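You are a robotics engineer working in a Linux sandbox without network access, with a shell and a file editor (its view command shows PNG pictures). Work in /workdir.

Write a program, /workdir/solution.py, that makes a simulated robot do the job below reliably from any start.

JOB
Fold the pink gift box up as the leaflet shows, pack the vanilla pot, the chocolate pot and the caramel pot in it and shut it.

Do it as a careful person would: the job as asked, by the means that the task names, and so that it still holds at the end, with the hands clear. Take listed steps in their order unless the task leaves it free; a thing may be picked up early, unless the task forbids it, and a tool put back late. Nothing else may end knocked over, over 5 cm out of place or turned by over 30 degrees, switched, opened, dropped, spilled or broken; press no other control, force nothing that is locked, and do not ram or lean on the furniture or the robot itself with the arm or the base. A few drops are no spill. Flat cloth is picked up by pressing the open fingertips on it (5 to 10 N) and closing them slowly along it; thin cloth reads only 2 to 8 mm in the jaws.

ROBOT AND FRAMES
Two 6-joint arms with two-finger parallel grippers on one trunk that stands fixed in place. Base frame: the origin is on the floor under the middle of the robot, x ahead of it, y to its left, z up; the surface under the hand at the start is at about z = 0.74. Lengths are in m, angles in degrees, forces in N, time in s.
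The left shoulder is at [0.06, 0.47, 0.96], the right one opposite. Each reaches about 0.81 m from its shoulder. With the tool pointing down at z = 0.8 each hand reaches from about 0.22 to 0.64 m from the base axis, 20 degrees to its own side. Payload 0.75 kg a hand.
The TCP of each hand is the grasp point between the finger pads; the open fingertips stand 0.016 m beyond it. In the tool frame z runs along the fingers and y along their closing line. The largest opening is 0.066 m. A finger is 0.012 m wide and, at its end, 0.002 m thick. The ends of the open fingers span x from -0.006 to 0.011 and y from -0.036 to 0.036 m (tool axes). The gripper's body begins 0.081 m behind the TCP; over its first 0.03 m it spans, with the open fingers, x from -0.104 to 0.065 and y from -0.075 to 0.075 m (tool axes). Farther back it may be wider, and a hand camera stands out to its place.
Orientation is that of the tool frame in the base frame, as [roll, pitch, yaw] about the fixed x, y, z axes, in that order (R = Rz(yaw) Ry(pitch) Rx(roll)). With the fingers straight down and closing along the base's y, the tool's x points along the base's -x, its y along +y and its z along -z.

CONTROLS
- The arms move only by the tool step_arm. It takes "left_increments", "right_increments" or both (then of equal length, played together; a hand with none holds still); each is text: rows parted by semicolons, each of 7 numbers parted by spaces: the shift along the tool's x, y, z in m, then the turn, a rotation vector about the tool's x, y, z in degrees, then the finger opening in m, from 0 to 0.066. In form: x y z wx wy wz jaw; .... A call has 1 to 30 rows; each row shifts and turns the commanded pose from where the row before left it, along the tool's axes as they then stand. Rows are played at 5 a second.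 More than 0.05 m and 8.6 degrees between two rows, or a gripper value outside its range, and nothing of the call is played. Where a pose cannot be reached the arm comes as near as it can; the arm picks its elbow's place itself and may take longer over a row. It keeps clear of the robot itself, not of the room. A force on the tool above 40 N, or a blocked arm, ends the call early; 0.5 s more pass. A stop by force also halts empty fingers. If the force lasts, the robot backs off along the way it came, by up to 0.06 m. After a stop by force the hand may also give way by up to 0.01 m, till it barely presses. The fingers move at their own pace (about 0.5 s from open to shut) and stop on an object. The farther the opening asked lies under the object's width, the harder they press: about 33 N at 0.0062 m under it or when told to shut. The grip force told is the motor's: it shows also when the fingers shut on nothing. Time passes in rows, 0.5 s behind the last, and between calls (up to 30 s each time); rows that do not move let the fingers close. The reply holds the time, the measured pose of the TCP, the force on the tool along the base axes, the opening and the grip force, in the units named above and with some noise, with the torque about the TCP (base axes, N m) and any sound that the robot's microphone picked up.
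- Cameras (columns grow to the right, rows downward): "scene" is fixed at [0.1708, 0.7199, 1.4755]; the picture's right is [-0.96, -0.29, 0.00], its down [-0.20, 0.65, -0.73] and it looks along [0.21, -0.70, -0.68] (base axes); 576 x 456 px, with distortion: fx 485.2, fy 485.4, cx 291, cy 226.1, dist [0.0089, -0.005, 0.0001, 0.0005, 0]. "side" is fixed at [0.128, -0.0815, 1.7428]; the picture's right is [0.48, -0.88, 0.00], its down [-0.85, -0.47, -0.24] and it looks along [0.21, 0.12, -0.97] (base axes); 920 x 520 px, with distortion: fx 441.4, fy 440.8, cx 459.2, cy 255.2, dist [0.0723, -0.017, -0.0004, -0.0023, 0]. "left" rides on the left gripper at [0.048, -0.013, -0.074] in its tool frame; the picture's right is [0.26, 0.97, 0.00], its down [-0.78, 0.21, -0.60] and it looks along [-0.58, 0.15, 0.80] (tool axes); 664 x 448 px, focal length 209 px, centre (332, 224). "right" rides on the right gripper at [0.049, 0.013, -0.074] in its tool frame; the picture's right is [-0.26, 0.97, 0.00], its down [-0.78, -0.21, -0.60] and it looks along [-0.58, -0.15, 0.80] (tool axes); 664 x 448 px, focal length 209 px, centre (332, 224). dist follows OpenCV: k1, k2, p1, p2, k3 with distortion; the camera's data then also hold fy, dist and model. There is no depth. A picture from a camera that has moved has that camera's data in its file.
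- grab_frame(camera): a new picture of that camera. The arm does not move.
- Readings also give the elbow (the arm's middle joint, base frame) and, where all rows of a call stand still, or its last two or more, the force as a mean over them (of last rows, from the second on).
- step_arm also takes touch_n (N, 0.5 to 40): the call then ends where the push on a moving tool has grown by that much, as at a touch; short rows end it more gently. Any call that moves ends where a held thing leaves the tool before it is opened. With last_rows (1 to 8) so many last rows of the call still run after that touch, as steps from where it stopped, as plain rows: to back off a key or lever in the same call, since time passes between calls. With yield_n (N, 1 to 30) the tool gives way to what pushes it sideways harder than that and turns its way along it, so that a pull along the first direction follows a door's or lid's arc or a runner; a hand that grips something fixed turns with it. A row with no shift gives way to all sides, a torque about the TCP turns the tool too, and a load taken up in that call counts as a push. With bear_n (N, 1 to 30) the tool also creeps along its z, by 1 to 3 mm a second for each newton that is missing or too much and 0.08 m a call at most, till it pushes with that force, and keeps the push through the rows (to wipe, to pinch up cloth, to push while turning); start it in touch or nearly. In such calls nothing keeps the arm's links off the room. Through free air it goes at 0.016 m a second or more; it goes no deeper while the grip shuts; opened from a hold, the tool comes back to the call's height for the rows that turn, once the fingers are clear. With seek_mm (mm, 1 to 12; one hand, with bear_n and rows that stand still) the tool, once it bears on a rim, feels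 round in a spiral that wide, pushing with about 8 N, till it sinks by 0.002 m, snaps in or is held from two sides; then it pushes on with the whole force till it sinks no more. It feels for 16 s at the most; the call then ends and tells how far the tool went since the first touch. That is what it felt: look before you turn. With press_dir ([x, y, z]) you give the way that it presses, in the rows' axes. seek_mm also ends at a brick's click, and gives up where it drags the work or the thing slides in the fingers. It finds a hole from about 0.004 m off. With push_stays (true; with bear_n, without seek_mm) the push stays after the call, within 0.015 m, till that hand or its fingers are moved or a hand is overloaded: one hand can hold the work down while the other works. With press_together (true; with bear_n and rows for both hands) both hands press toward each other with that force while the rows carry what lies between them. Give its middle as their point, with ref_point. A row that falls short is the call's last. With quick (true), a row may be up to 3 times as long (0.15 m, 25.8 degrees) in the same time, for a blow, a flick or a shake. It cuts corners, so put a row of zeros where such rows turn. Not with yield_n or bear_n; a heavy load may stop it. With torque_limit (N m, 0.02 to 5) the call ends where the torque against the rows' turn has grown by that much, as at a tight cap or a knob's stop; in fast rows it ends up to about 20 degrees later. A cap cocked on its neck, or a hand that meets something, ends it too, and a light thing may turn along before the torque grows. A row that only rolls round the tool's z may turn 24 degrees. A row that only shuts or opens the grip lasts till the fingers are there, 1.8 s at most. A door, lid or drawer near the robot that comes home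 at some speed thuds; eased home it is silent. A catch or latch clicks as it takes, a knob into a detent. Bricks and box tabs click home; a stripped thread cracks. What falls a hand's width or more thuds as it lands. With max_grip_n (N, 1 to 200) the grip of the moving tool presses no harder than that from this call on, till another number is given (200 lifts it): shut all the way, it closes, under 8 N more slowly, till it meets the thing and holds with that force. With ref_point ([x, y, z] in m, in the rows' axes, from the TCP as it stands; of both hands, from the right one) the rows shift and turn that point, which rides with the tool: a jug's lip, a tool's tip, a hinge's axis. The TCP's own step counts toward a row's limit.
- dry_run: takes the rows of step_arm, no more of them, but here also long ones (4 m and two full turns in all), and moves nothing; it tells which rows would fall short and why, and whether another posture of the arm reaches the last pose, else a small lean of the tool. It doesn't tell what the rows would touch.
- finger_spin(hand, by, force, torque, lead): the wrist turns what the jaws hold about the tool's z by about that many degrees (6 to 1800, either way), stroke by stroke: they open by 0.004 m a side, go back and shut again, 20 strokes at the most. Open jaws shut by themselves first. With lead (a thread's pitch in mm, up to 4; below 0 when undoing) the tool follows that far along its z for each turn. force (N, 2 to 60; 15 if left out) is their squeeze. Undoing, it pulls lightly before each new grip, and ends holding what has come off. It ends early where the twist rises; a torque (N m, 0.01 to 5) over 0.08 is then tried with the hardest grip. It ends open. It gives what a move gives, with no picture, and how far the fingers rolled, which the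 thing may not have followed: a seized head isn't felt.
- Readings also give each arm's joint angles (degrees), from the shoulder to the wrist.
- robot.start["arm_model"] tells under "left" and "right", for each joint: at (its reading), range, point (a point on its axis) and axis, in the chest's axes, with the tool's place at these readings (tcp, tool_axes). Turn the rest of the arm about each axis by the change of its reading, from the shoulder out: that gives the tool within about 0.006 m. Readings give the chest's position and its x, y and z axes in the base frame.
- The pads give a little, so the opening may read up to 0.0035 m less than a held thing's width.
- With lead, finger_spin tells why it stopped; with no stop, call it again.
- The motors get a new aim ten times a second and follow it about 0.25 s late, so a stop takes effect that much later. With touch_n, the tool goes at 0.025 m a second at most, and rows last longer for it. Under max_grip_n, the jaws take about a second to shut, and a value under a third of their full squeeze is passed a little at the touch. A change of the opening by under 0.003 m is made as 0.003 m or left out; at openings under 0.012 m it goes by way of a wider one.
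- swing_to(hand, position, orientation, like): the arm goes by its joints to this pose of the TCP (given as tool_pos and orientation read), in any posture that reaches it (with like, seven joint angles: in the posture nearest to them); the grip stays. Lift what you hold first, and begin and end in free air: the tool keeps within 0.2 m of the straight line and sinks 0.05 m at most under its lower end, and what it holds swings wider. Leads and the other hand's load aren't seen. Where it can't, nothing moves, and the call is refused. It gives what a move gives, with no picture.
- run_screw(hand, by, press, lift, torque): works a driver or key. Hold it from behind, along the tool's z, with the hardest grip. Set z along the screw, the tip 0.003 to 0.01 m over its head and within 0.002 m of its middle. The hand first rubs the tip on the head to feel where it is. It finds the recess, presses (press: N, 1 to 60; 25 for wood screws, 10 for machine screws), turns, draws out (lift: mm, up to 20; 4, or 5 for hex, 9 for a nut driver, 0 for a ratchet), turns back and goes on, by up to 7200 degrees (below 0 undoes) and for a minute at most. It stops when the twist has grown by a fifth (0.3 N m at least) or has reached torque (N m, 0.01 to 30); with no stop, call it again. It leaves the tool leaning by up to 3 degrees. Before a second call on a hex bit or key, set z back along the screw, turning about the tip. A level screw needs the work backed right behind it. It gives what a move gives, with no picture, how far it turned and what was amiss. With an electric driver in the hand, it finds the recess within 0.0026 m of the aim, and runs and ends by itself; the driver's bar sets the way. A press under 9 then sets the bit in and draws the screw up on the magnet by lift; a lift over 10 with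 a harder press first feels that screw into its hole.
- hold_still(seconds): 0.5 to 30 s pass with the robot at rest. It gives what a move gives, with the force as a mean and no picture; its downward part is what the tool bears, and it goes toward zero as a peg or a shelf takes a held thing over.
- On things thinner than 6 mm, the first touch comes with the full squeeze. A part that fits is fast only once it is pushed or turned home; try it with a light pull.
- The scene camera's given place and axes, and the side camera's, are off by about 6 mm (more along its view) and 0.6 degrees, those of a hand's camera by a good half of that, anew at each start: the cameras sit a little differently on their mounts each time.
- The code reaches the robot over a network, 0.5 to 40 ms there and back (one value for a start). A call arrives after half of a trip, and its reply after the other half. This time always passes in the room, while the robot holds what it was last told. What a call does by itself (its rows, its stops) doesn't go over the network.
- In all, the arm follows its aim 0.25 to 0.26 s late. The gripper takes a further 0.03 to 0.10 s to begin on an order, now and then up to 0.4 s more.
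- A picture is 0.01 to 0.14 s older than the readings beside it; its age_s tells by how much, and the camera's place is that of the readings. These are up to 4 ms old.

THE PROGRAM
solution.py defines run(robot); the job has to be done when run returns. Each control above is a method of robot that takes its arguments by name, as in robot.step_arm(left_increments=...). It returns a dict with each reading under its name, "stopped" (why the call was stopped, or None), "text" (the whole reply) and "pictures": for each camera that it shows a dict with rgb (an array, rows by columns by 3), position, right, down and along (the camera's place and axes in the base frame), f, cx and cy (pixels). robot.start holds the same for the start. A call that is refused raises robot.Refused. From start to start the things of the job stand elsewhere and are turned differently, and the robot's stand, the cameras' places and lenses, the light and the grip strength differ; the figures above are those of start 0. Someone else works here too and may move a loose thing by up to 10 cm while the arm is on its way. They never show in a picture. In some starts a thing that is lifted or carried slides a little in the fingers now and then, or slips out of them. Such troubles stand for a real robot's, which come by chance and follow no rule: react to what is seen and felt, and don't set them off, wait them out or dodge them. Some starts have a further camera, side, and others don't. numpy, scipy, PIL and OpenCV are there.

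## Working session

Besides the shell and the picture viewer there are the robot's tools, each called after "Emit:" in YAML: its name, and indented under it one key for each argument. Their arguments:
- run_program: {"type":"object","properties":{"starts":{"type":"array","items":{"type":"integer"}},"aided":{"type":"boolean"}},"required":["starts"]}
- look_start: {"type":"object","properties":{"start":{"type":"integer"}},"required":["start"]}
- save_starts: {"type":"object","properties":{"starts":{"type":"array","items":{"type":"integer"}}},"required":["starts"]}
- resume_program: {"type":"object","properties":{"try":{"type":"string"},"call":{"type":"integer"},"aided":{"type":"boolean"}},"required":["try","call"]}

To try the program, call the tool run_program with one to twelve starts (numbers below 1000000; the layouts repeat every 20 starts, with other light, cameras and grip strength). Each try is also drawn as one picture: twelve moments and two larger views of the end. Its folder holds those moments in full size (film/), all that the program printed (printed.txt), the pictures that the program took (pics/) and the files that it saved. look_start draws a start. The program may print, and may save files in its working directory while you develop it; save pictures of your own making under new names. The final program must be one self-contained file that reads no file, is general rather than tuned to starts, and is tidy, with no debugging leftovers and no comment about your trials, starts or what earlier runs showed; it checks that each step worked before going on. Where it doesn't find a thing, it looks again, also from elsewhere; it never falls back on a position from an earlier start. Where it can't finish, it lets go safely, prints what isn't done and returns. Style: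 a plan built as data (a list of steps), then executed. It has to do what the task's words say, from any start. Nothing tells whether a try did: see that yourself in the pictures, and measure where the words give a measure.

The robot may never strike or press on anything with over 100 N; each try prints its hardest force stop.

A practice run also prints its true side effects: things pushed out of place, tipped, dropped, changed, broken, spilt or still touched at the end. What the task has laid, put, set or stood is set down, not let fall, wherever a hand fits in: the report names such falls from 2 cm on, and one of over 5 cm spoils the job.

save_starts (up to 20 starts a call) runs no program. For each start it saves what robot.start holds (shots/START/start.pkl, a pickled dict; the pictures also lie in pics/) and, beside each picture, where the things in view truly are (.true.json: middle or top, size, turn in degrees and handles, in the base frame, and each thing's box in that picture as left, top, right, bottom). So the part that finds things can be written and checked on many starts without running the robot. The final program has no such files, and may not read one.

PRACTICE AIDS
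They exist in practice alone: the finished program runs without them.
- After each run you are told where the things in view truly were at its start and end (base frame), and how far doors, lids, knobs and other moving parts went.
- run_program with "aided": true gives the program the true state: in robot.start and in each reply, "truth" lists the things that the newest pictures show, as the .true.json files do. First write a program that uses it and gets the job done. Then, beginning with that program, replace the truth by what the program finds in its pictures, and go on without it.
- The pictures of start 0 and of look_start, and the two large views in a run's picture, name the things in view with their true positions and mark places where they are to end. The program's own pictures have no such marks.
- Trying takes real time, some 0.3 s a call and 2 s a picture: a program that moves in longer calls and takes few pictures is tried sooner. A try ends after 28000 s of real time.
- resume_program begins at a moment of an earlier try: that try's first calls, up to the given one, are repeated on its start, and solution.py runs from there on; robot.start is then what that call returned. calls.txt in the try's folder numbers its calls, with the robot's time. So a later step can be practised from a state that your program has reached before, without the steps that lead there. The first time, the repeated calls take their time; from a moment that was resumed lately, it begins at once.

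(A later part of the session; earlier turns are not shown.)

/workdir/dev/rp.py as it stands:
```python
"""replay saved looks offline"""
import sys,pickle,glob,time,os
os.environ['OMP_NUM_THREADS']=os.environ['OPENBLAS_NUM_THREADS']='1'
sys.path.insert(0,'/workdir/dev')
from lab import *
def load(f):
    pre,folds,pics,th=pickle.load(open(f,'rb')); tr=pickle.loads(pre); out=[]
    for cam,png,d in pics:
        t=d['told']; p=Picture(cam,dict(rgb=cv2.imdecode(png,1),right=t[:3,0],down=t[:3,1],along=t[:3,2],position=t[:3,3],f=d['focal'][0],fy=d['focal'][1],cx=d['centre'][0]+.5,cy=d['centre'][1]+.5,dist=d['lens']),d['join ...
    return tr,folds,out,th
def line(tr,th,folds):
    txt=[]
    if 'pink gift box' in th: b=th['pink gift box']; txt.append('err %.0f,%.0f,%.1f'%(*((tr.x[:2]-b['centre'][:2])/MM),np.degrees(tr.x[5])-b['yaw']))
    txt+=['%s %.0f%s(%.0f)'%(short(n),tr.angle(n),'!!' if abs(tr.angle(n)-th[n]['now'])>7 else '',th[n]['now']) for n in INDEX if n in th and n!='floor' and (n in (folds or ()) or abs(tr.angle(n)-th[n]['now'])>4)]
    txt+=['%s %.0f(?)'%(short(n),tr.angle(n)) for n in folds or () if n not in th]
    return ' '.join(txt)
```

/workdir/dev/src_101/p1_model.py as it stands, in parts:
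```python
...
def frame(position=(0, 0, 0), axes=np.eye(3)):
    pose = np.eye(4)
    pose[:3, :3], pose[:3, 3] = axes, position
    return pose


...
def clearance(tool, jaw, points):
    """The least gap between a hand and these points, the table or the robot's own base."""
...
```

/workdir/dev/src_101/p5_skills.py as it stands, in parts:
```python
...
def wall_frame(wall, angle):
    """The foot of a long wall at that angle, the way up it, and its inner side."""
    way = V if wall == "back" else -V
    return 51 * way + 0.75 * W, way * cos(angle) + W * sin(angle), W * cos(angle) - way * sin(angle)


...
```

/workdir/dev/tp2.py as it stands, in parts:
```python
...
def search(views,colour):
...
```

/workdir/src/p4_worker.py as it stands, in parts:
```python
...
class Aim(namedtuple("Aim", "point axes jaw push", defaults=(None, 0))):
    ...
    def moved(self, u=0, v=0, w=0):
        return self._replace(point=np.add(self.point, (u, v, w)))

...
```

```bash
cd /workdir/runs; cat > ../dev/lk.py <<'EOF'
import re,glob,sys
for f in sorted(glob.glob(f'/workdir/runs/{sys.argv[1]}_start*/out.txt')):
    z='?'; out=[]; on=False; n=0
    for l in open(f):
        m=re.search(r'\| .*?box (\d+),(\d+),(\d+) (-?\d+) t(\d+)',l)
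        if m: z=f'{int(m[3])-741}/{m[5]}'
        if l.startswith('== STEP'): on='lock the' in l; out.append('\n   '+l.split()[5] if on else ''); n=0
        if not on: continue
        w=l.split()
        if len(w)>3 and w[1].startswith('roll_over') and 'j' in l and re.search(r'j\d\.\d/',l) and not re.search(r'j0\.0',l): out.append('sq '+z+' '+w[4])
        if len(w)>3 and w[1].startswith('press_strip'):
            n+=1
            if n<=3: out.append(f'p{n} {z} {w[4]}')
        if 'click' in l: out.append(f'CLICK@{n}' if 'TEXT' in l else 'NOCLICK'); n=-99 if 'TEXT' in l else 0
        if ' look lock_end' in l: out.append(re.search(r'err \S+|box \S+',l)[0])
    print(f.split('/')[3],' '.join(o for o in out if o))
EOF
python3 ../dev/lk.py 105 | cut -c1-260; echo; python3 ../dev/lk.py 098 | cut -c1-220
```

```text
105_start47 
   right sq 3/1 e1.2,0.2,-2.6 err 7,3,0.8 p1 3/2 e0.4,-2.0,-0.9 p2 1/1 e2.4,2.7,-3.0 p3 1/1 e2.4,1.5,-3.2 CLICK@3 p-98 1/1 e0.9,1.1,-4.0 p-97 1/1 e0.9,1.0,-3.3 p-96 1/1 e0.9,0.8,-3.4 p-95 1/1 e0.9,0.8,-3.5 p-94 1/1 e0.9,0.6,-3.6 p-93 1/1 e-0.8,-1.7,-0.9 p-92 1
   left sq 3/1 e1.4,-0.7,-1.0 err 7,-2,-0.4 p1 3/2 e-0.2,-0.1,-1.9 p2 5/3 e-5.9,3.3,-0.9 p3 0/0 e-7.2,4.7,-3.9 NOCLICK sq 1/0 e0.6,-2.6,-2.0 sq 1/0 e1.5,-2.1,-1.8 err 6,-1,0.0 p1 1/0 e-1.2,-1.9,-2.7 p2 3/2 e-2.1,-0.7,-2.1 p3 0/0 e-3.5,-1.2,-1.8 CLICK@5 p-98 0/
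105_start54 
   right sq 3/1 e-0.4,-1.2,-0.4 err 0,2,0.2 p1 2/1 e1.0,-0.8,-2.2 p2 0/0 e2.2,1.3,-3.2 p3 0/0 e2.2,1.5,-1.9 CLICK@3 p-98 0/0 e0.8,1.3,-2.7 p-97 0/0 e0.4,1.2,-2.2 p-96 0/0 e0.3,1.0,-2.4 p-95 0/0 e0.4,0.9,-2.5 p-94 0/0 e0.3,0.9,-2.6 p-93 0/0 e0.3,0.9,-2.7 p-92 0
   left sq 0/0 e0.1,0.8,-2.4 sq 0/0 e-0.2,-0.8,-2.6 err 0,2,-0.3 p1 0/0 e-0.1,-0.3,-2.9 p2 0/0 e-0.9,-2.8,-5.4 p3 0/0 e-1.3,-0.2,-2.6 CLICK@3 p-98 0/0 e0.3,-0.4,-3.3 p-97 0/0 e0.8,-0.4,-2.5 p-96 0/0 e0.8,-0.4,-2.5 p-95 0/0 e0.8,-0.4,-2.6 p-94 0/0 e0.8,-0.4,-2.
105_start55 
   right sq 2/1 e3.0,-0.5,-3.5 err -1,-0,-0.6 p1 2/1 e0.4,-1.1,-1.7 p2 0/0 e2.3,1.2,-4.7 p3 0/0 e2.4,1.7,-2.1 CLICK@4 p-98 0/0 e0.8,1.3,-3.2 p-97 0/0 e0.3,-2.2,-5.5 p-96 0/0 e-0.2,-2.2,-4.4 err -2,-1,0.0 
   left sq 0/0 e0.4,-2.1,-1.4 sq 2/1 e0.2,-0.3,-0.1 err -1,-2,-0.0 p1 0/0 e-0.8,-0.9,-2.3 p2 2/1 e-1.3,-2.2,-1.5 p3 0/0 e-1.8,-2.0,-2.6 CLICK@4 p-98 0/0 e-0.2,-2.2,-2.4 p-97 0/0 e0.3,-0.5,-0.7 p-96 0/0 e0.2,-1.9,-3.0 err -1,-3,-0.2
105_start58 
   right sq 1/1 e1.5,1.2,-2.5 sq 1/1 e2.3,0.5,-2.1 err -4,3,0.7 p1 2/1 e0.1,-0.6,-0.6 p2 0/0 e1.5,-0.2,-3.8 p3 0/0 e1.6,-1.3,-3.2 CLICK@3 p-98 0/0 e0.2,-1.7,-4.4 p-97 0/0 e0.2,-1.6,-3.9 p-96 0/0 e0.1,-2.0,-4.2 p-95 0/0 e0.2,-2.1,-4.5 p-94 0/0 e-0.2,-2.0,-4.7 p
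   left sq 1/1 e-0.1,-0.2,-0.5 err -5,2,0.6 p1 0/0 e-0.3,0.4,0.1 p2 2/1 e-1.8,-2.7,-2.5 p3 0/0 e-1.9,0.3,-2.4 CLICK@4 p-98 0/0 e-0.3,0.1,-2.9 p-97 0/0 e-2.6,-1.9,-2.8 p-96 0/0 e-1.5,-2.6,-2.0 err -4,1,0.5
105_start59 
   right sq 3/1 e-1.1,-0.8,-0.7 err -5,1,0.3 p1 3/2 e1.2,-1.3,-2.3 p2 0/0 e1.9,1.3,-1.6 p3 0/0 e2.3,0.7,-1.7 CLICK@3 p-98 0/0 e0.6,0.7,-3.1 p-97 0/0 e0.5,0.7,-2.4 p-96 0/0 e0.1,0.1,-3.0 p-95 0/0 e0.1,-0.5,-3.6 p-94 0/0 e0.1,-0.7,-3.7 p-93 0/0 e0.1,-0.8,-3.8 p-
   left sq 3/2 e1.7,-0.5,-0.3 err -5,-1,-0.6 p1 3/2 e-0.7,-0.4,-1.0 p2 3/2 e-1.7,0.9,-0.2 p3 0/0 e-2.6,0.3,-2.3 CLICK@4 p-98 0/0 e-0.7,-0.2,-2.7 p-97 0/0 e-1.0,1.1,-0.7 p-96 0/0 e0.2,1.0,-0.1 err -5,-1,0.2
105_start60 
   right sq 2/1 e-0.0,-0.5,-1.6 sq 2/1 e-0.4,0.6,-0.5 err 4,-0,0.2 p1 3/2 e1.1,0.3,-1.4 p2 0/0 e1.2,-1.4,-1.4 p3 0/0 e1.3,-0.1,-2.6 CLICK@3 p-98 0/0 e0.5,-0.7,-4.1 p-97 0/0 e0.3,-0.7,-3.8 p-96 0/0 e0.2,-0.8,-4.1 p-95 0/0 e0.2,-0.9,-4.3 p-94 0/0 e0.4,-1.0,-4.2 
   left sq 0/0 e0.7,-2.7,0.0 err 1,-1,-0.4 p1 1/1 e-0.8,-1.5,-0.3 p2 1/1 e-0.1,-2.5,-0.6 p3 1/1 e-1.5,-2.2,-2.0 CLICK@4 p-98 1/1 e0.1,-2.6,-2.8 p-97 1/1 e1.1,-2.5,0.1 p-96 1/1 e-0.1,-1.6,-0.7 err 2,-1,-1.3
105_start61 
   right sq 3/1 e-0.7,0.5,1.1 err -4,1,-0.4 p1 2/1 e0.9,-0.2,-1.0 p2 1/1 e2.3,1.8,-3.7 p3 1/1 e2.1,1.5,-3.5 CLICK@3 p-98 1/1 e1.0,1.2,-4.1 p-97 1/1 e0.5,0.8,-3.9 p-96 1/1 e0.8,0.3,-4.5 p-95 1/1 e0.5,0.2,-4.8 p-94 1/1 e0.3,0.4,-4.8 p-93 1/1 e-0.7,-0.4,1.4 p-92 
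   left sq 3/2 e2.5,-0.8,2.1 err -2,-3,-1.0 p1 4/2 e-0.3,-0.6,1.3 p2 4/2 e-1.3,-2.1,-1.5 p3 0/0 e-2.3,-2.3,-2.1 CLICK@4 p-98 0/0 e-0.3,-2.6,-2.4 p-97 0/0 e0.1,-2.3,0.9 p-96 0/0 e-0.1,-1.0,0.4 err -5,-2,0.1
105_start62 
   right sq 1/1 e0.8,2.5,0.0 err -1,1,-0.1 p1 0/0 e0.7,-0.0,-2.6 p2 1/1 e1.4,2.8,-2.4 p3 1/1 e1.9,0.7,-3.0 CLICK@4 p-98 1/1 e0.3,0.0,-4.1 p-97 1/1 e0.0,1.0,-0.4 p-96 1/1 e0.5,0.7,-1.3 err -1,1,0.0 
   left sq 3/1 e2.2,-0.4,-1.0 err 1,-1,-0.6 p1 3/2 e-0.3,0.1,-2.1 p2 3/2 e-0.8,-0.3,-1.3 p3 0/0 e-1.4,-0.2,-2.3 CLICK@3 p-98 0/0 e-0.3,-0.2,-3.0 p-97 0/0 e0.1,-0.1,-2.1 p-96 0/0 e0.5,-0.3,-2.7 p-95 0/0 e0.4,-0.6,-2.9 p-94 0/0 e0.3,-0.6,-2.9 p-93 0/0 e1.9,-0.5,
105_start63 
   right sq 3/1 e0.5,-0.6,-1.0 err 3,4,0.3 p1 3/1 e1.0,-0.7,-2.0 p2 1/0 e2.8,2.6,-2.7 p3 1/0 e2.9,1.8,-3.2 CLICK@3 p-98 1/0 e1.7,1.4,-3.8 p-97 1/0 e1.2,1.3,-3.6 p-96 1/0 e1.2,1.2,-3.8 p-95 1/0 e1.1,0.7,-4.3 p-94 1/0 e-1.1,-2.1,-0.6 p-93 1/0 e0.4,-0.3,-1.2 err 
   left sq 3/2 e1.1,-1.3,-1.4 err 3,1,0.1 p1 3/2 e-0.7,-0.7,-1.3 p2 3/2 e-1.3,-1.1,-1.6 p3 0/0 e-2.3,0.4,-2.1 CLICK@3 p-98 0/0 e-1.0,0.1,-2.9 p-97 0/0 e-0.2,-0.5,-2.8 p-96 0/0 e-0.3,-0.7,-3.2 p-95 0/0 e-0.4,-0.6,-3.3 p-94 0/0 e-0.6,-0.6,-3.3 p-93 0/0 e0.5,-2.0
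105_start64 
   right sq 1/1 e2.6,0.4,-1.0 err 1,4,1.0 p1 0/0 e1.0,-1.3,-1.9 p2 0/0 e1.7,0.8,-3.7 p3 0/0 e1.5,-0.8,-2.7 CLICK@3 p-98 0/0 e0.1,-1.0,-3.4 p-97 0/0 e0.2,-1.1,-3.3 p-96 0/0 e-0.2,-1.2,-3.4 p-95 0/0 e-0.2,-1.4,-3.6 p-94 0/0 e-0.2,-1.4,-3.6 p-93 0/0 e0.4,-2.2,-3.
   left sq 3/2 e0.5,-2.3,-1.7 err -1,3,0.4 p1 2/1 e-0.3,-0.9,-2.1 p2 2/1 e-1.4,-1.4,-1.7 p3 0/0 e-2.4,0.2,-2.0 CLICK@4 p-98 0/0 e-0.7,-0.3,-2.8 p-97 0/0 e0.1,-1.4,0.6 p-96 0/0 e-0.3,-1.1,0.5 err -2,3,0.7
105_start65 
   right sq 1/1 e-0.3,-0.8,-0.4 err 1,-2,-0.2 p1 0/0 e0.3,-0.5,-1.7 p2 0/0 e1.5,-0.7,-4.4 p3 0/0 e1.0,-0.8,-2.9 CLICK@3 p-98 0/0 e-0.2,-1.3,-4.0 p-97 0/0 e-0.5,-1.4,-3.8 p-96 0/0 e-0.9,-1.6,-4.1 p-95 0/0 e-0.9,-2.7,-4.6 p-94 0/0 e-1.1,-2.8,-4.9 p-93 0/0 e0.1,-
   left sq 0/0 e0.0,-0.1,-0.1 err 1,-2,-0.3 p1 0/0 e-0.4,0.8,-0.9 p2 2/1 e-0.5,-2.7,-0.8 p3 0/0 e-2.1,-1.4,-2.0 CLICK@4 p-98 0/0 e-1.0,-2.4,-3.1 p-97 0/0 e0.1,-3.5,-2.3 p-96 0/0 e-0.4,-1.5,-1.8 err 1,-3,-0.5
105_start66 
   right sq 0/0 e-5.8,4.2,10.6 sq 4/2 e0.1,-1.8,1.2 sq 4/2 e-1.4,-0.3,0.6 sq 3/1 e-1.2,-0.0,-0.8 sq 3/1 e-0.3,-0.9,-0.3 err -5,3,0.6 p1 1/1 e1.1,0.2,-3.4 p2 1/0 e2.5,3.8,-1.7 p3 1/0 e2.3,0.4,-4.1 CLICK@3 p-98 1/0 e1.1,0.3,-3.4 p-97 1/0 e1.0,0.2,-2.7 p-96 1/0 e
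   left sq 1/0 e0.7,-1.2,-1.9 err -5,1,0.1 p1 1/1 e-0.6,0.1,-1.9 p2 1/1 e-1.2,-0.9,-1.1 p3 1/1 e-1.7,-1.1,-2.6 CLICK@4 p-98 1/1 e-0.0,-1.8,-2.8 p-97 1/1 e-1.1,-0.3,-1.5 p-96 1/1 e-0.7,-0.3,-2.6 err -6,1,-0.1

098_start34 
098_start35 
   right sq 0/0 e-0.2,0.7,0.7 err -1,-1,-0.4 p1 1/0 e0.5,-1.0,0.9 p2 3/2 e1.0,0.3,-2.3 p3 0/0 e1.5,-1.0,-3.2 CLICK@4 p-98 0/0 e0.3,-1.8,-3.9 p-97 0/0 e-0.6,-2.2,-1.8 err 2,-2,0.1 
   left sq 0/0 e-1.1,-1.7,0.8 err -1,-1,-0.5 p1 0/0 e-0.9,-1.5,-0.1 p2 4/2 e-1.2,-3.3,-1.1 p3 0/0 e-2.7,-3.6,-2.4 CLICK@5 p-98 0/0 e-0.8,-3.9,-3.1 p-97 0/0 e-0.0,-2.7,-0.1 err -1,-2,-0.9
098_start36 
098_start37 
   right sq 1/0 e0.3,0.5,1.1 sq 1/0 e0.5,1.3,0.8 err -2,4,0.1 p1 1/0 e0.1,0.0,0.6 p2 3/2 e1.2,0.9,-2.0 p3 0/0 e2.0,-0.6,-2.4 CLICK@4 p-98 0/0 e0.6,-1.1,-3.3 p-97 0/0 e-0.4,-0.8,-1.1 err -0,3,0.3 
   left sq 1/0 e0.6,0.8,1.2 err -2,5,0.2 p1 1/0 e0.1,0.3,1.0 p2 3/2 e-0.5,-1.1,-2.3 p3 0/0 e-0.9,-1.0,-2.6 CLICK@4 p-98 0/0 e0.1,-1.2,-2.4 p-97 0/0 e0.2,-0.6,-1.6 err -1,4,0.1
098_start38 
   right sq 0/0 e0.0,0.2,0.1 err -4,4,0.6 p1 0/0 e0.2,-0.1,-0.6 p2 2/1 e0.7,0.4,-3.5 p3 0/0 e1.1,0.6,-2.3 CLICK@3 p-98 0/0 e-0.1,0.2,-3.3 p-97 0/0 e-0.6,-0.1,-3.1 p-96 0/0 e-0.9,-0.2,-3.2 p-95 0/0 e-0.9,-0.3,-3.3 p-94 0/
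   left sq 1/0 e1.8,1.5,0.9 err -4,4,0.9 p1 1/0 e-0.2,0.1,0.8 p2 3/2 e-0.5,-0.5,-1.9 p3 0/0 e-1.4,1.0,-2.5 CLICK@4 p-98 0/0 e0.9,-0.1,-3.2 p-97 0/0 e2.1,0.4,-0.8 err -3,3,0.1
098_start39 
   right sq 1/1 e1.8,1.4,0.5 err -7,-1,-0.1 p1 1/1 e0.5,-0.1,-0.8 p2 3/2 e1.3,0.8,-2.3 p3 0/0 e1.7,-2.2,-2.8 CLICK@3 p-98 0/0 e0.4,-2.4,-3.6 p-97 0/0 e-0.2,-2.9,-3.8 p-96 0/0 e-0.4,-3.1,-4.0 p-95 0/0 e-0.3,-3.1,-4.2 p-94
   left sq 1/0 e1.2,2.2,1.5 err -7,-3,-0.6 p1 1/0 e-0.6,0.3,-0.7 p2 3/2 e-2.1,-0.1,-1.7 p3 0/0 e-2.3,0.9,-2.0 CLICK@4 p-98 0/0 e-0.2,0.4,-2.2 p-97 0/0 e-0.5,1.5,-0.5 err -8,-2,-0.4
098_start40 
   right sq 0/0 e0.6,0.3,0.5 err 3,0,-0.2 p1 0/0 e0.1,-0.0,0.4 p2 3/1 e0.8,0.5,-3.7 p3 0/0 e1.2,1.1,-3.2 CLICK@3 p-98 0/0 e-0.1,0.9,-4.2 p-97 0/0 e-0.7,0.6,-4.0 p-96 0/0 e-0.8,0.5,-4.2 p-95 0/0 e-0.9,0.2,-4.4 p-94 0/0 e-
   left sq 0/0 e0.1,-0.9,-0.3 err 1,-1,-1.1 p1 0/0 e0.0,0.3,-0.7 p2 0/0 e-1.5,-1.1,-1.3 p3 0/0 e-1.9,0.4,-2.2 CLICK@3 p-98 0/0 e-1.1,-0.1,-3.3 p-97 0/0 e-0.8,-0.4,-3.1 p-96 0/0 e-0.8,-0.4,-3.4 p-95 0/0 e-0.7,-0.3,-3.5 p-
098_start41 
   right sq 1/0 e2.1,-0.4,0.5 err -3,-0,-0.2 p1 0/0 e0.9,-0.9,-1.1 p2 2/1 e1.4,1.6,-2.6 p3 0/0 e1.5,0.4,-3.2 CLICK@3 p-98 0/0 e0.4,-0.1,-3.9 p-97 0/0 e0.2,-0.2,-3.8 p-96 0/0 e-0.2,-0.3,-4.2 p-95 0/0 e0.1,-0.5,-4.2 p-94 0
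   left sq 1/1 e-0.1,0.1,0.1 err -3,0,-0.5 p1 1/1 e0.1,0.1,-0.0 p2 3/1 e-0.8,-0.6,-2.2 p3 0/0 e-1.4,0.7,-2.0 CLICK@3 p-98 0/0 e-0.2,0.4,-2.7 p-97 0/0 e0.1,0.3,-2.1 p-96 0/0 e0.3,0.5,-2.4 p-95 0/0 e0.3,0.5,-2.4 p-94 0/0 e
098_start42 
   right sq 1/1 e-0.9,2.0,1.2 sq 1/1 e0.0,1.6,1.2 err 1,1,-0.2 p1 1/0 e0.5,-0.3,-0.2 p2 3/2 e1.6,0.9,-1.6 p3 0/0 e1.9,0.1,-3.4 CLICK@3 p-98 0/0 e0.7,-0.7,-4.8 p-97 0/0 e0.6,-0.9,-4.6 p-96 0/0 e0.5,-1.1,-4.9 p-95 0/0 e0.3
   left sq 0/0 e0.7,0.5,-0.3 err -1,1,-0.0 p1 0/0 e-0.2,0.3,-0.3 p2 0/0 e-0.9,-1.4,-2.9 p3 0/0 e-1.3,0.5,-2.1 CLICK@3 p-98 0/0 e0.0,0.2,-3.3 p-97 0/0 e0.5,0.5,-2.7 p-96 0/0 e0.8,0.4,-2.6 p-95 0/0 e0.8,0.4,-2.6 p-94 0/0 e
098_start43 
   right sq 1/1 e-0.1,1.1,0.5 err 4,1,1.1 p1 1/1 e0.3,0.0,0.1 p2 3/2 e7.1,9.0,-1.3 p3 0/0 e9.3,14.2,-0.2 NOCLICK sq 0/0 e-1.6,0.2,0.8 sq 0/0 e-1.0,-0.7,0.4 err 1,2,0.5 p1 0/0 e0.2,0.2,-0.0 p2 2/1 e0.8,2.0,-0.8 p3 0/0 e1.
   left sq 1/1 e-0.3,1.1,-0.2 sq 1/0 e-1.6,4.0,0.3 sq 1/0 e-1.9,2.7,-0.3 err 1,3,0.2 p1 0/0 e-0.1,0.4,-0.6 p2 4/2 e-0.4,1.2,-0.5 p3 0/0 e-1.6,1.7,-1.4 CLICK@4 p-98 0/0 e-0.2,1.3,-2.0 p-97 0/0 e1.4,-0.1,-1.1 err 2,2,0.2
098_start44 
   right sq 0/0 e-0.4,-0.2,1.2 err -3,5,0.7 p1 1/0 e-0.0,-0.2,0.8 p2 3/1 e1.0,2.1,-1.8 p3 0/0 e1.5,-0.2,-3.2 CLICK@6 p-98 0/0 e0.1,-0.8,-4.4 p-97 0/0 e-0.3,0.1,-0.2 err -3,4,0.8 
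   left sq 0/0 e1.2,0.6,1.1 err -3,3,0.3 p1 0/0 e-0.2,0.5,0.7 p2 3/2 e-0.6,0.9,-0.2 p3 0/0 e-1.3,1.0,-3.4 CLICK@4 p-98 0/0 e0.5,0.3,-3.5 p-97 0/0 e0.2,-0.1,1.2 err -3,3,0.6
098_start45 
   right sq 1/1 e-0.2,1.7,1.2 err 3,-1,-1.0 p1 0/0 e0.5,-0.3,-0.2 p2 3/2 e1.1,0.9,-0.9 p3 0/0 e1.7,-0.3,-3.0 CLICK@3 p-98 0/0 e0.1,-0.7,-4.3 p-97 0/0 e-0.1,-0.8,-3.7 p-96 0/0 e-0.2,-0.9,-4.0 p-95 0/0 e-0.4,-1.0,-4.7 p-94
   left sq 1/1 e-0.6,1.2,-0.5 err 3,-2,-0.5 p1 0/0 e0.0,0.3,-0.4 p2 4/2 e-0.6,1.7,-0.4 p3 0/0 e-1.7,1.8,-2.2 CLICK@4 p-98 0/0 e-0.2,1.5,-2.5 p-97 0/0 e0.4,-0.4,-2.6 err 2,-3,-0.5
```

```bash
cd /workdir; diff <(sed -n '/^def roll_over/,/^def lock_end/p' dev/src_098/p6_ends.py) <(sed -n '/^def roll_over/,/^def lock_end/p' src/p6_ends.py) | cut -c1-170 | head -40; sed -n '/STEP 18/,/STEP 19/p' runs/105_start61/out.txt | cut -c1-150 | sed -n 6,20p
```

```text
15,16c15,16
<     for way in ([end_aim(hand, (107.5, 38), width, 0) for width in (32, 26, 20, 15, 10)],
<                 [end_aim(hand, (106.8, 38), 6, 0).opened(0)] * 6):
---
>     for way in ([end_aim(hand, (107.5, up), width, 0) for up, width in ((38, 32), (38, 26), (38, 20), (40, 15), (45, 10))],
>                 [end_aim(hand, (106.8, 45), 6, 0).opened(0)] * 6):
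25c25
< def press_strip(job, hand):
---
> def press_strip(job, hand, clicks):
27c27
<     out, clicks, held = SIDE[hand] * U, job.clicks, job.here(hand).point
---
>     out, held = SIDE[hand] * U, job.here(hand).point
36,37c36,37
<     job.go(hand, aim(0, 6, 38, 0).opened(0))
<     job.go(hand, *[aim(swing, np.interp(swing, [0, 55], [10, 58]), np.interp(swing, [30, 70], [38, 42]), min(swing / 25, 1))
---
>     job.go(hand, aim(0, 6, 45, 0).opened(0))
>     job.go(hand, *[aim(swing, np.interp(swing, [0, 55], [10, 58]), np.interp(swing, [0, 60], [45, 42]), min(swing / 25, 1))
39,44c39,49
<     job.go(hand, aim(84, 58, 36), aim(84, 58, 35).pushing(3 * out - 6 * W), step=2)
<     for reach in (2, 4, 0):
<         if job.clicks == clicks:
<             job.go(hand, *[aim(84, 58, 34, reach=reach).pushing(2 * out - 8 * W)] * 4)
<             job.bear_down(hand, aim(84, 58, 33, reach=reach), 34)
<     job.go(hand, aim(84, 58, 34).pushing(0), aim(84, 58, 42, reach=-4).pushing(0), job.here(hand).moved(w=25).pushing(0))
---
>     if job.gap_to(hand, aim(84, 58, 42)) < 9:
>         job.go(hand, aim(84, 58, 36), aim(84, 58, 35).pushing(3 * out - 6 * W), step=2)
>         for reach in (2, 4, 0):
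>             if job.clicks == clicks:
>                 job.go(hand, *[aim(84, 58, 34, reach=reach).pushing(2 * out - 8 * W)] * 4)
>                 job.bear_down(hand, aim(84, 58, 33, reach=reach), 34)
>         job.go(hand, aim(84, 58, 34).pushing(0), aim(84, 58, 42, reach=-4).pushing(0))
>     if job.clicks == clicks:
>         job.go(hand, *[aim(swing, 62, 42, reach=-12).pushing(0) for swing in (70, 55)])
>         raise Trouble("the tab has not clicked")
>     job.go(hand, job.here(hand).moved(w=20))
306 roll_over:89 l -93,-8,53 e0.3,-0.5,2.7 j46.5/0 | li=69 lo=87 lt=13
307 roll_over:89 l -88,-8,41 e1.0,-1.2,2.5 j38.7/0 | lfe=90 li=104 lo=90 lt=11
308 roll_over:93 l -103,-8,45 e3.6,-0.1,1.9 j11.5/8 | box 348,68,744 -91 t2 li=141 lt=16
309 roll_over:93 l -104,-8,45 e2.5,-0.8,2.1 j6.7/18 | li=133 lt=38
311 lock_end:140 r 103,-22,69 e0.3,-0.5,1.9 j21.5/0 | box 348,68,747 -91 t0 li=127 lt=51 rt=94
312 lock_end:140 r 104,0,158 e0.6,-1.7,-0.9 j0.0/14 | box 348,68,749 -91 t0 lt=53
313 lock_end:140 r 104,-0,71 e0.4,1.0,1.6 j0.0/14 | 
314 lock_end:140 r 104,-0,58 e2.6,-0.3,-1.5 j0.0/14 F0,0,18 | box 347,70,745 -91 t2 li=126
317 look lock_end:141 l 41/56 r 29/53 s 135/137 err -2,-3,-1.0 | 
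318 press_strip:111 l -103,-11,45 e-0.3,-0.6,1.3 j5.5/14 F10,6,-5 | 
319 press_strip:112 l -97,9,55 e-1.3,-2.1,-1.5 j57.0/0 F0,-3,1 | lt=51
320 press_strip:115 l -97,9,48 e-2.3,-2.3,-2.1 j57.8/2 F2,1,7 | box 347,70,741 -92 t0 lt=53
321 press_strip:118 l -99,9,47 e-0.9,-2.7,-2.7 j58.0/2 F5,1,8 | li=97 lt=84
322 TEXT ['heard: click']
322 press_strip:119 l -99,9,46 e-0.3,-2.6,-2.4 j57.8/2 F3,1,14 | li=89 lt=91
```

```bash
cd /workdir/runs; for f in 105_start*/out.txt 098_start*/out.txt; do echo "$(echo $f | cut -c10-11) $(sed -n '/STEP 15/,/STEP 16/p' $f | grep -E 'raise_end:6[0-9]' | grep -oE ' r[io]=[0-9]+' | tr -d '\n') :: $(grep 'look raise_end' $f | grep -oE '[rl][oi] [0-9]+!*\([0-9]+\)' | tr '\n' ' ') $(sed -n '/STEP 16/,/STEP 19/p' $f | grep roll_over:8 | grep -oE ' e[-0-9.,]+' | awk -F, '{if($3>m)m=$3}END{print "maxup",m}')"; done | cut -c1-170
```

```text
47  ri=45 ro=6 ri=15 ro=76 ri=26 ro=62 :: ro 36(35) ri 26(25) li 64!!(25) lo 44(43) li 25(27)  maxup 3.1
54  ri=40 ro=8 ri=15 ro=74 ri=24 ro=62 :: ro 35(36) ri 23(22) lo 43(42) li 24(26)  maxup 3.2
55  ri=43 ro=8 ri=14 ro=76 ri=22 ro=67 :: ro 37(36) ri 24(24) lo 43(41) li 24(26)  maxup 3.1
58  ri=44 ro=8 ri=15 ro=76 ri=19 ro=71 :: ro 37(38) ri 24(24) lo 43(42) li 24(26)  maxup 2.1
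59  ri=41 ro=10 ri=16 ro=74 ri=22 ro=66 :: ro 36(38) ri 22(24) lo 41(40) li 26(26)  maxup 2.9
60  ri=41 ro=10 ri=12 ro=78 ri=18 ro=72 :: ro 38(39) ri 22(23) lo 43(41) li 24(25)  maxup 2.4
61  ri=41 ro=9 ri=14 ro=76 ri=22 ro=67 :: ro 37(37) ri 22(23) lo 43(42) li 27(27)  maxup 3.2
62  ri=48 ro=3 ri=15 ro=76 ri=24 ro=64 :: ro 36(36) ri 24(24) lo 42(41) li 22(23)  maxup 3.3
63  ri=42 ro=8 ri=13 ro=77 ri=20 ro=68 :: ro 39(36) ri 21(23) lo 43(43) li 24(25)  maxup 2.2
64  ri=44 ro=8 ri=16 ro=76 ri=24 ro=66 :: ro 38(35) ri 23(26) lo 43(42) li 27(26)  maxup 2.6
65  ri=42 ro=9 ri=16 ro=74 ri=20 ro=69 :: ro 37(35) ri 23(24) lo 41(40) li 26(27)  maxup 3.3
66  ri=50 ro=7 ri=16 ro=76 ri=26 ro=65 :: ro 39(36) ri 29(35) lo 43(43) li 27(27)  maxup 22.2
34  ::  maxup 
35  ri=41 ro=10 ri=14 ro=76 ri=19 ro=71 :: ro 38(37) ri 22(24) lo 42(42) li 27(26)  maxup 2.5
36  :: li 17(22) li 15(22) li 16(22)  maxup 
37  ri=42 ro=10 ri=14 ro=75 ri=23 ro=66 ri=20 ro=69 :: ro 37(36) ri 24(25) lo 42(42) li 26(26)  maxup 2.5
38  ri=43 ro=9 ri=16 ro=75 ri=22 ro=68 :: ro 36(37) ri 25(24) lo 42(41) li 23(24)  maxup 1.9
39  ri=43 ro=8 ri=15 ro=74 ri=19 ro=69 :: ro 36(37) ri 23(24) lo 44(42) li 23(25)  maxup 2.5
40  ri=39 ro=10 ri=13 ro=76 ri=17 ro=71 :: ro 38(38) ri 21(22) lo 44(43) li 24(25)  maxup 3.8
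41  ri=41 ro=10 ri=13 ro=78 ri=20 ro=69 :: ro 38(38) ri 22(23) lo 42(41) li 23(25)  maxup 3.4
42  ri=41 ro=10 ri=14 ro=76 ri=20 ro=70 :: ro 37(38) ri 22(23) lo 43(42) li 24(25)  maxup 2.2
43  ri=44 ro=8 ri=15 ro=77 ri=22 ro=67 ri=18 ro=74 :: ro 41(38) ri 23(26) lo 45(44) li 22(24)  maxup 4.8
44  ri=42 ro=8 ri=16 ro=74 ri=22 ro=68 :: ro 34(36) ri 25(24) lo 43(42) li 25(26)  maxup 3.1
45  ri=43 ro=9 ri=15 ro=76 ri=21 ro=68 :: ro 38(36) ri 23(25) lo 44(42) li 26(27)  maxup 1.8
```

```bash
cd /workdir/runs; for s in 55 63 66; do echo "-- $s"; grep -B4 -A2 -m1 'TEXT.*force on the tool' 105_start$s/out.txt | cut -c1-150; done; echo; grep -h "hold_floor\|fold_ear:207\|pry:77\|fold_front:126" 105_start*/out.txt | grep -oE "F[-0-9]+,[-0-9]+,[-0-9]+" | awk -F'[F,]' '{print int(sqrt($2*$2+$3*$3+$4*$4)/3)*3}' | sort -n | uniq -c
```

```text
-- 55
45 pry:86 l -40,-76,-0 e0.3,1.1,0.3 j65.5/0 F-3,-4,27 | 
47 pry:91 l -40,-70,7 e-0.7,-0.8,-1.1 j54.2/0 | 
48 pry:82 l -40,-76,7 e2.0,0.2,-0.4 j66.0/0 | 
49 pry:82 l -40,-76,7 e0.1,-0.7,-0.2 j66.0/0 | 
50 TEXT ['stopped in row 5 (left hand): the force on the tool passed its limit at 45 N (the readings are from after the stop); the commanded']
52 pry:84 l -40,-76,-2 e-0.6,-1.5,2.6 j66.0/0 | 
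>>   start the front wall: stopped in row 5 (left hand): the force on the tool passed its limit at 45 N (the readings are from after the stop); the co
-- 63
180 fold_ear:214 l -140,-75,29 e1.1,0.9,-0.4 j0.0/16 | 
181 fold_ear:216 l -126,-21,29 e-12.6,1.3,-0.6 j0.0/15 | box 355,174,741 -97 t0 F=97 lfe=26
182 fold_ear:216 l -101,-13,28 e-18.9,5.5,-2.0 j0.0/16 | box 363,170,743 -102 t1 F=99 lfe=36 lo=-4 lt=3
183 fold_ear:216 l -73,-29,26 e-23.3,14.9,-1.3 j0.0/16 | box 371,166,743 -106 t1
185 TEXT ['stopped in row 2 (right hand): the force on the tool passed its limit at 40 N (the readings are from after the stop); the commande']
187 fold_ear:218 l -118,-14,28 e25.0,-0.9,-2.7 j0.0/16 | box 374,166,741 -108 t0 F=92 lfe=16 lo=0 lt=1
>>   fold in the left front ear: stopped in row 2 (right hand): the force on the tool passed its limit at 40 N (the readings are from after the stop);
-- 66
111 pry:86 l 190,-22,-1 e0.4,0.3,1.4 j64.8/0 F-3,-3,27 | 
113 pry:95 l 188,-22,8 e-0.6,-1.2,1.0 j61.1/5 F9,5,12 | ri=10 rt=8
114 pry:95 l 178,-22,20 e1.0,-1.1,1.7 j57.7/4 F0,0,23 | ri=45 rt=6
115 pry:95 l 178,-22,20 e0.8,-1.0,1.6 j57.7/4 F2,1,25 | ri=48 rt=2
116 TEXT ['stopped in row 2 (left hand): the force on the tool passed its limit at 40 N (the readings are from after the stop); the commanded']
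118 pry:99 l 190,-22,70 e-10.0,-2.7,-46.5 j51.1/0 | box 349,179,741 -94 t0 ri=23 rt=-1
>>   start the right end: stopped in row 2 (left hand): the force on the tool passed its limit at 40 N (the readings are from after the stop); the com

      7 18
     11 21
      5 24
```

```bash
cd /workdir/runs; sed -n '/STEP 11/,/STEP 12/p' 105_start63/out.txt | cut -c1-170 | sed -n '2,8p;13,32p'; grep -h "fold_ear:21[0-9]" 105_start*/out.txt 098_start*/out.txt 096_start*/out.txt | grep -v look | grep -oE " e[-0-9.,]+" | awk -F'[e,]' '{print int(sqrt($2*$2+$3*$3+$4*$4)/2)*2}' | sort -n | uniq -c | tr '\n' ' '
```

```text
176 fold_ear:210 l -167,-75,94 e0.1,0.7,-0.3 j65.5/0 | 
177 look fold_ear:210 l 71/74 err 2,1,0.4 rfe -2!!(-13) | 
178 fold_ear:212 l -155,-75,66 e-0.0,0.8,0.5 j0.0/16 | 
179 fold_ear:214 l -140,-75,29 e0.9,0.2,0.5 j0.0/16 | 
180 fold_ear:214 l -140,-75,29 e1.1,0.9,-0.4 j0.0/16 | 
181 fold_ear:216 l -126,-21,29 e-12.6,1.3,-0.6 j0.0/15 | box 355,174,741 -97 t0 F=97 lfe=26
182 fold_ear:216 l -101,-13,28 e-18.9,5.5,-2.0 j0.0/16 | box 363,170,743 -102 t1 F=99 lfe=36 lo=-4 lt=3
188 let_go:43 l -119,-12,90 e-1.0,1.4,-0.4 j16.0/0 | box 381,167,741 -111 t0 F=89
189 let_go:43 l -209,-50,160 e-0.5,2.4,0.5 j65.7/0 | 
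190 let_go:43 r 106,-14,67 e0.3,0.0,-0.4 j16.0/0 | box 380,163,741 -111 t0
191 let_go:43 r 331,-25,180 e0.4,-1.8,0.2 j65.7/0 | 
194 look carry_out:60 l 134/136 r 105/121 s 171/196 err 1,2,0.5 F 89(89) B 69(70) L -36(-36) lfe -4!!(16) lbe 88(87) li 23(26) lw 14(15) ri 19(22) | 
195 drag_blank:46 l -142,-0,102 e0.7,2.1,0.2 j65.7/0 | 
196 drag_blank:46 r 142,0,101 e0.0,-1.6,-1.0 j65.7/0 | 
197 drag_blank:50 l -142,-0,102 e-0.1,-0.2,-0.1 j65.7/0 r 142,-0,102 e0.3,-0.2,-1.1 j65.7/0 | 
200 look drag_blank:52 l 159/179 r 205/218 s 159/170 err 1,3,0.5 lfe -4!!(16) | 
201 drag_blank:50 l -142,-0,31 e-1.4,0.3,0.5 j39.7/0 r 142,-0,31 e-1.6,1.9,3.0 j39.9/0 | 
203 look drag_blank:52 l 59/78 r 91/103 err 2,3,0.5 lfe -4!!(16) | 
204 drag_blank:59 l -142,-0,13 e-1.3,-0.5,-0.7 j0.0/15 r 142,-0,14 e0.0,-0.1,0.6 j0.0/16 | 
205 drag_blank:60 l -142,-0,1 e0.0,-0.3,-0.3 j0.0/16 F0,1,11 r 142,-0,1 e2.2,-0.3,-0.4 j0.0/15 F6,-2,14 | 
206 drag_blank:61 l -130,-87,1 e0.3,2.0,0.1 j0.0/16 F1,1,-2 r 138,13,1 e1.4,4.2,0.1 j0.0/16 F1,1,13 | box 356,171,741 -94 t0
207 drag_blank:62 l -142,-0,17 e0.5,0.2,0.7 j0.0/16 r 142,-0,17 e1.4,-0.6,-0.3 j0.0/16 | 
208 drag_blank:50 l -142,-0,101 e-0.5,0.6,0.2 j65.5/0 r 142,-0,101 e1.4,-2.0,-2.2 j65.7/0 | 
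210 look drag_blank:52 l 136/177 r 206/245 err 1,3,0.6 lfe -4!!(16) | 
211 drag_blank:50 l -142,-0,32 e0.2,-2.3,-0.3 j39.7/0 r 142,-0,31 e0.6,1.2,0.1 j39.9/0 | 
213 look drag_blank:52 l 55/76 r 87/101 err 2,2,0.6 lfe -4!!(16) | 
214 drag_blank:59 l -142,-0,14 e0.8,2.0,0.2 j0.0/16 r 142,-0,14 e0.6,-0.2,-2.2 j0.0/15 | 
    651 0     355 2      26 4       3 6       4 8       6 10       5 12       1 14       1 18       1 24       1 26       1 28       1 32 
```

```bash
cd /workdir/runs; grep -H "fold_ear:21[0-9]" 105_start*/out.txt 098_start*/out.txt 096_start*/out.txt | grep -v look | awk '{split(substr($5,2),e,","); if (sqrt(e[1]^2+e[2]^2+e[3]^2)>5.5) print}' | sed 's#/out.txt##' | cut -c1-140; echo; sed -n '/STEP 6 /,/STEP 11/p' 105_start63/out.txt | grep -oE " (lo|lt|li|F|lfe)=[-0-9]+" | tr -d '\n'; echo; grep -h "fold_ear:216 l -12[0-9],-2" 105_start*/out.txt | cut -c1-120
```

```text
105_start55:230 fold_ear:216 l -126,-22,30 e-6.9,-1.6,-0.7 j0.0/24 | box 356,183,741 -95 t0 F=93 lfe=44
105_start59:150 fold_ear:216 l -126,-22,30 e-12.4,1.7,0.8 j0.0/18 | box 366,175,742 -97 t0 F=98 lfe=28 lo=-2 lt=2
105_start60:168 fold_ear:216 l -126,-22,30 e-9.6,-0.9,-0.1 j0.0/26 | box 351,177,741 -94 t0 F=94 lfe=39
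105_start62:182 fold_ear:216 l -126,-21,29 e-12.1,2.7,-1.0 j0.0/23 | box 358,181,741 -98 t0 F=96 lfe=29
105_start63:181 fold_ear:216 l -126,-21,29 e-12.6,1.3,-0.6 j0.0/15 | box 355,174,741 -97 t0 F=97 lfe=26
105_start63:182 fold_ear:216 l -101,-13,28 e-18.9,5.5,-2.0 j0.0/16 | box 363,170,743 -102 t1 F=99 lfe=36 lo=-4 lt=3
105_start63:183 fold_ear:216 l -73,-29,26 e-23.3,14.9,-1.3 j0.0/16 | box 371,166,743 -106 t1
105_start63:187 fold_ear:218 l -118,-14,28 e25.0,-0.9,-2.7 j0.0/16 | box 374,166,741 -108 t0 F=92 lfe=16 lo=0 lt=1
105_start64:151 fold_ear:216 l -126,-22,30 e-11.7,0.8,-1.2 j0.0/24 | box 357,172,742 -94 t0 F=97 lfe=30 lo=-2 lt=3
098_start39:180 fold_ear:211 l -126,-21,29 e-8.1,-1.7,1.7 j0.0/18 | box 358,181,741 -94 t0 F=93 lfe=42
098_start40:148 fold_ear:211 l -126,-22,30 e-14.8,1.8,0.5 j0.0/21 | box 356,180,742 -96 t0 F=97 lfe=29 lo=-2
098_start40:196 fold_ear:211 r 126,31,36 e-0.5,2.3,6.3 j0.0/22 | B=85 rbe=50
098_start43:228 fold_ear:211 l -126,-23,31 e-11.2,-0.3,-1.2 j0.0/22 | box 354,174,742 -93 t0 F=97 lfe=28 lo=-2 rfe=-8
098_start43:229 fold_ear:211 l -101,-15,30 e-31.1,11.6,-0.2 j0.0/23 | box 361,170,742 -97 t1 F=99 lfe=32 lo=-4 lt=4 rfe=-4
096_start23:162 fold_ear:211 l -126,-22,30 e-10.2,3.4,0.7 j0.0/23 | box 356,179,742 -94 t0 F=96 lfe=35 lo=-2
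096_start24:168 fold_ear:211 r 126,31,36 e-0.1,4.4,5.3 j0.0/18 | B=80 rbe=55
096_start26:174 fold_ear:211 l -126,-21,29 e-10.6,1.0,0.3 j0.0/26 | box 368,180,742 -97 t0 F=96 lfe=35
096_start27:187 fold_ear:211 l -126,-22,30 e-11.7,3.4,0.5 j0.0/24 | box 361,184,741 -98 t0 F=96 lfe=31
096_start28:159 fold_ear:211 l -126,-21,29 e-8.8,-2.2,-2.3 j0.0/24 | box 349,180,741 -95 t0 F=94 lfe=39
096_start29:150 fold_ear:211 l -126,-21,29 e-10.3,-0.5,0.9 j0.0/19 | box 355,179,742 -95 t1 F=99 lfe=33 lo=-4 lt=4
096_start29:151 fold_ear:211 l -101,-14,28 e-27.8,9.4,-0.3 j0.0/19 | box 363,174,743 -99 t1 lfe=37
096_start30:186 fold_ear:211 l -126,-22,30 e-13.1,2.9,-0.2 j0.0/25 | box 356,183,741 -94 t0 F=97 lfe=27
096_start32:162 fold_ear:211 l -126,-22,30 e-9.7,-0.7,-0.5 j0.0/23 | box 356,172,741 -92 t0 F=95 lfe=36 lt=2
096_start33:164 fold_ear:211 l -126,-21,29 e-10.8,-0.2,-1.0 j0.0/25 | box 356,173,741 -96 t0 F=96 lfe=31
096_start33:217 fold_ear:213 r 118,23,38 e1.8,-0.7,-5.2 j0.0/25 | rbe=88

 lt=2 li=10 lt=10 li=51 lt=3 li=26 lt=1
192 fold_ear:216 l -126,-22,30 e-0.2,1.1,0.7 j0.0/19 | box 347,189,741 -95 t0 F=92 lfe=56
161 fold_ear:216 l -126,-22,30 e0.9,0.7,1.3 j0.0/23 | F=92 lfe=61
230 fold_ear:216 l -126,-22,30 e-6.9,-1.6,-0.7 j0.0/24 | box 356,183,741 -95 t0 F=93 lfe=44
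150 fold_ear:216 l -126,-22,30 e0.9,-0.2,-0.9 j0.0/25 | F=91 lfe=61
150 fold_ear:216 l -126,-22,30 e-12.4,1.7,0.8 j0.0/18 | box 366,175,742 -97 t0 F=98 lfe=28 lo=-2 lt=2
168 fold_ear:216 l -126,-22,30 e-9.6,-0.9,-0.1 j0.0/26 | box 351,177,741 -94 t0 F=94 lfe=39
173 fold_ear:216 l -126,-22,30 e-1.1,0.8,1.0 j0.0/15 | F=91 lfe=59
182 fold_ear:216 l -126,-21,29 e-12.1,2.7,-1.0 j0.0/23 | box 358,181,741 -98 t0 F=96 lfe=29
181 fold_ear:216 l -126,-21,29 e-12.6,1.3,-0.6 j0.0/15 | box 355,174,741 -97 t0 F=97 lfe=26
233 fold_ear:216 l -126,-21,29 e-0.5,-2.4,-0.5 j0.0/15 | F=91 lfe=61
151 fold_ear:216 l -126,-22,30 e-11.7,0.8,-1.2 j0.0/24 | box 357,172,742 -94 t0 F=97 lfe=30 lo=-2 lt=3
196 fold_ear:216 l -126,-22,30 e0.2,-2.3,0.1 j0.0/16 | F=92 lfe=56
190 fold_ear:216 l -126,-22,30 e-1.4,-0.1,0.6 j0.0/17 | F=92 lfe=57
```

```bash
cd /workdir/dev; cat > t8.py <<'EOF'
from rp import *
for hand,hold in ((RIGHT,FLOOR_HOLDS[RIGHT]),(RIGHT,FLOOR_HOLDS[RIGHT].moved(v=-6)),(LEFT,FLOOR_HOLDS[LEFT])):
    tool=frame((1,0,1))@frame(np.multiply(hold.point,MM),hold.axes)@inv(TIP); out=[]
    for a in range(82,104,2):
        foot,up,inner=wall_frame('front',a); pts=np.array([foot+h*up+.75*inner+u*U for h in(40,48,55.8) for u in range(-103,104,2)])*MM+(1,0,1)
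        out.append('%d:%.1f'%(a,clearance(tool,0,pts)/MM))
    print(hand,hold.point,*out)
EOF
python3 t8.py; cd ../runs; for s in 59 63 64 54 58; do echo "$s: $(sed -n '/STEP 8 /,/STEP 15/p' 105_start$s/out.txt | grep -oE "^== STEP [0-9]+| F=[-0-9]+" | sed 's/== STEP / #/' | tr -d '\n') | $(sed -n '/STEP 10 /,/STEP 11/p' 105_start$s/out.txt | grep -E ' r 75,' | cut -d' ' -f3-5 | tail -1)"; done; grep "STEP 11" 105_start{59,63,64}/out.txt
```

```text
right (75, -8, 1) 82:7.6 84:5.8 86:4.0 88:3.3 90:2.3 92:0.9 94:-0.5 96:-1.9 98:-3.1 100:-4.3 102:-5.8
right [ 75 -14   1] 82:3.1 84:2.2 86:0.8 88:-0.6 90:-2.3 92:-3.6 94:-4.9 96:-6.1 98:-7.7 100:-8.8 102:-9.6
left (-55, 0, 1) 82:25.5 84:24.1 86:22.8 88:21.1 90:19.1 92:17.2 94:15.2 96:13.3 98:11.4 100:9.9 102:8.9
59:  #8 #9 #10 #11 F=98 F=86 F=67 F=70 #12 #13 F=91 F=85 F=79 F=76 #14 F=92 F=90 F=88 #15 | r 75,-8,1 e1.2,-0.7,1.0
63:  #8 #9 #10 #11 F=97 F=99 F=92 F=89 F=91 F=86 F=83 F=81 #12 #13 F=92 F=87 F=81 F=79 #14 F=92 F=88 #15 | r 75,-8,1 e0.5,1.0,0.2
64:  #8 #9 #10 #11 F=97 F=88 F=72 #12 #13 F=90 F=84 F=81 F=78 #14 F=92 F=87 #15 | r 75,-8,1 e0.2,-0.4,1.5
54:  #8 #9 #10 #11 F=92 F=85 F=80 #12 #13 F=91 F=86 F=80 F=77 #14 F=92 F=88 #15 | r 75,-8,1 e-0.5,0.0,1.7
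58:  #8 #9 #10 #11 F=91 F=85 F=80 #12 #13 F=92 F=85 F=80 F=77 #14 F=92 F=89 #15 | r 75,-8,1 e0.1,-0.8,0.8
105_start59/out.txt:== STEP 11 fold in the left front ear @ 144 21:03
105_start63/out.txt:== STEP 11 fold in the left front ear @ 175 23:05
105_start64/out.txt:== STEP 11 fold in the left front ear @ 146 20:59
```

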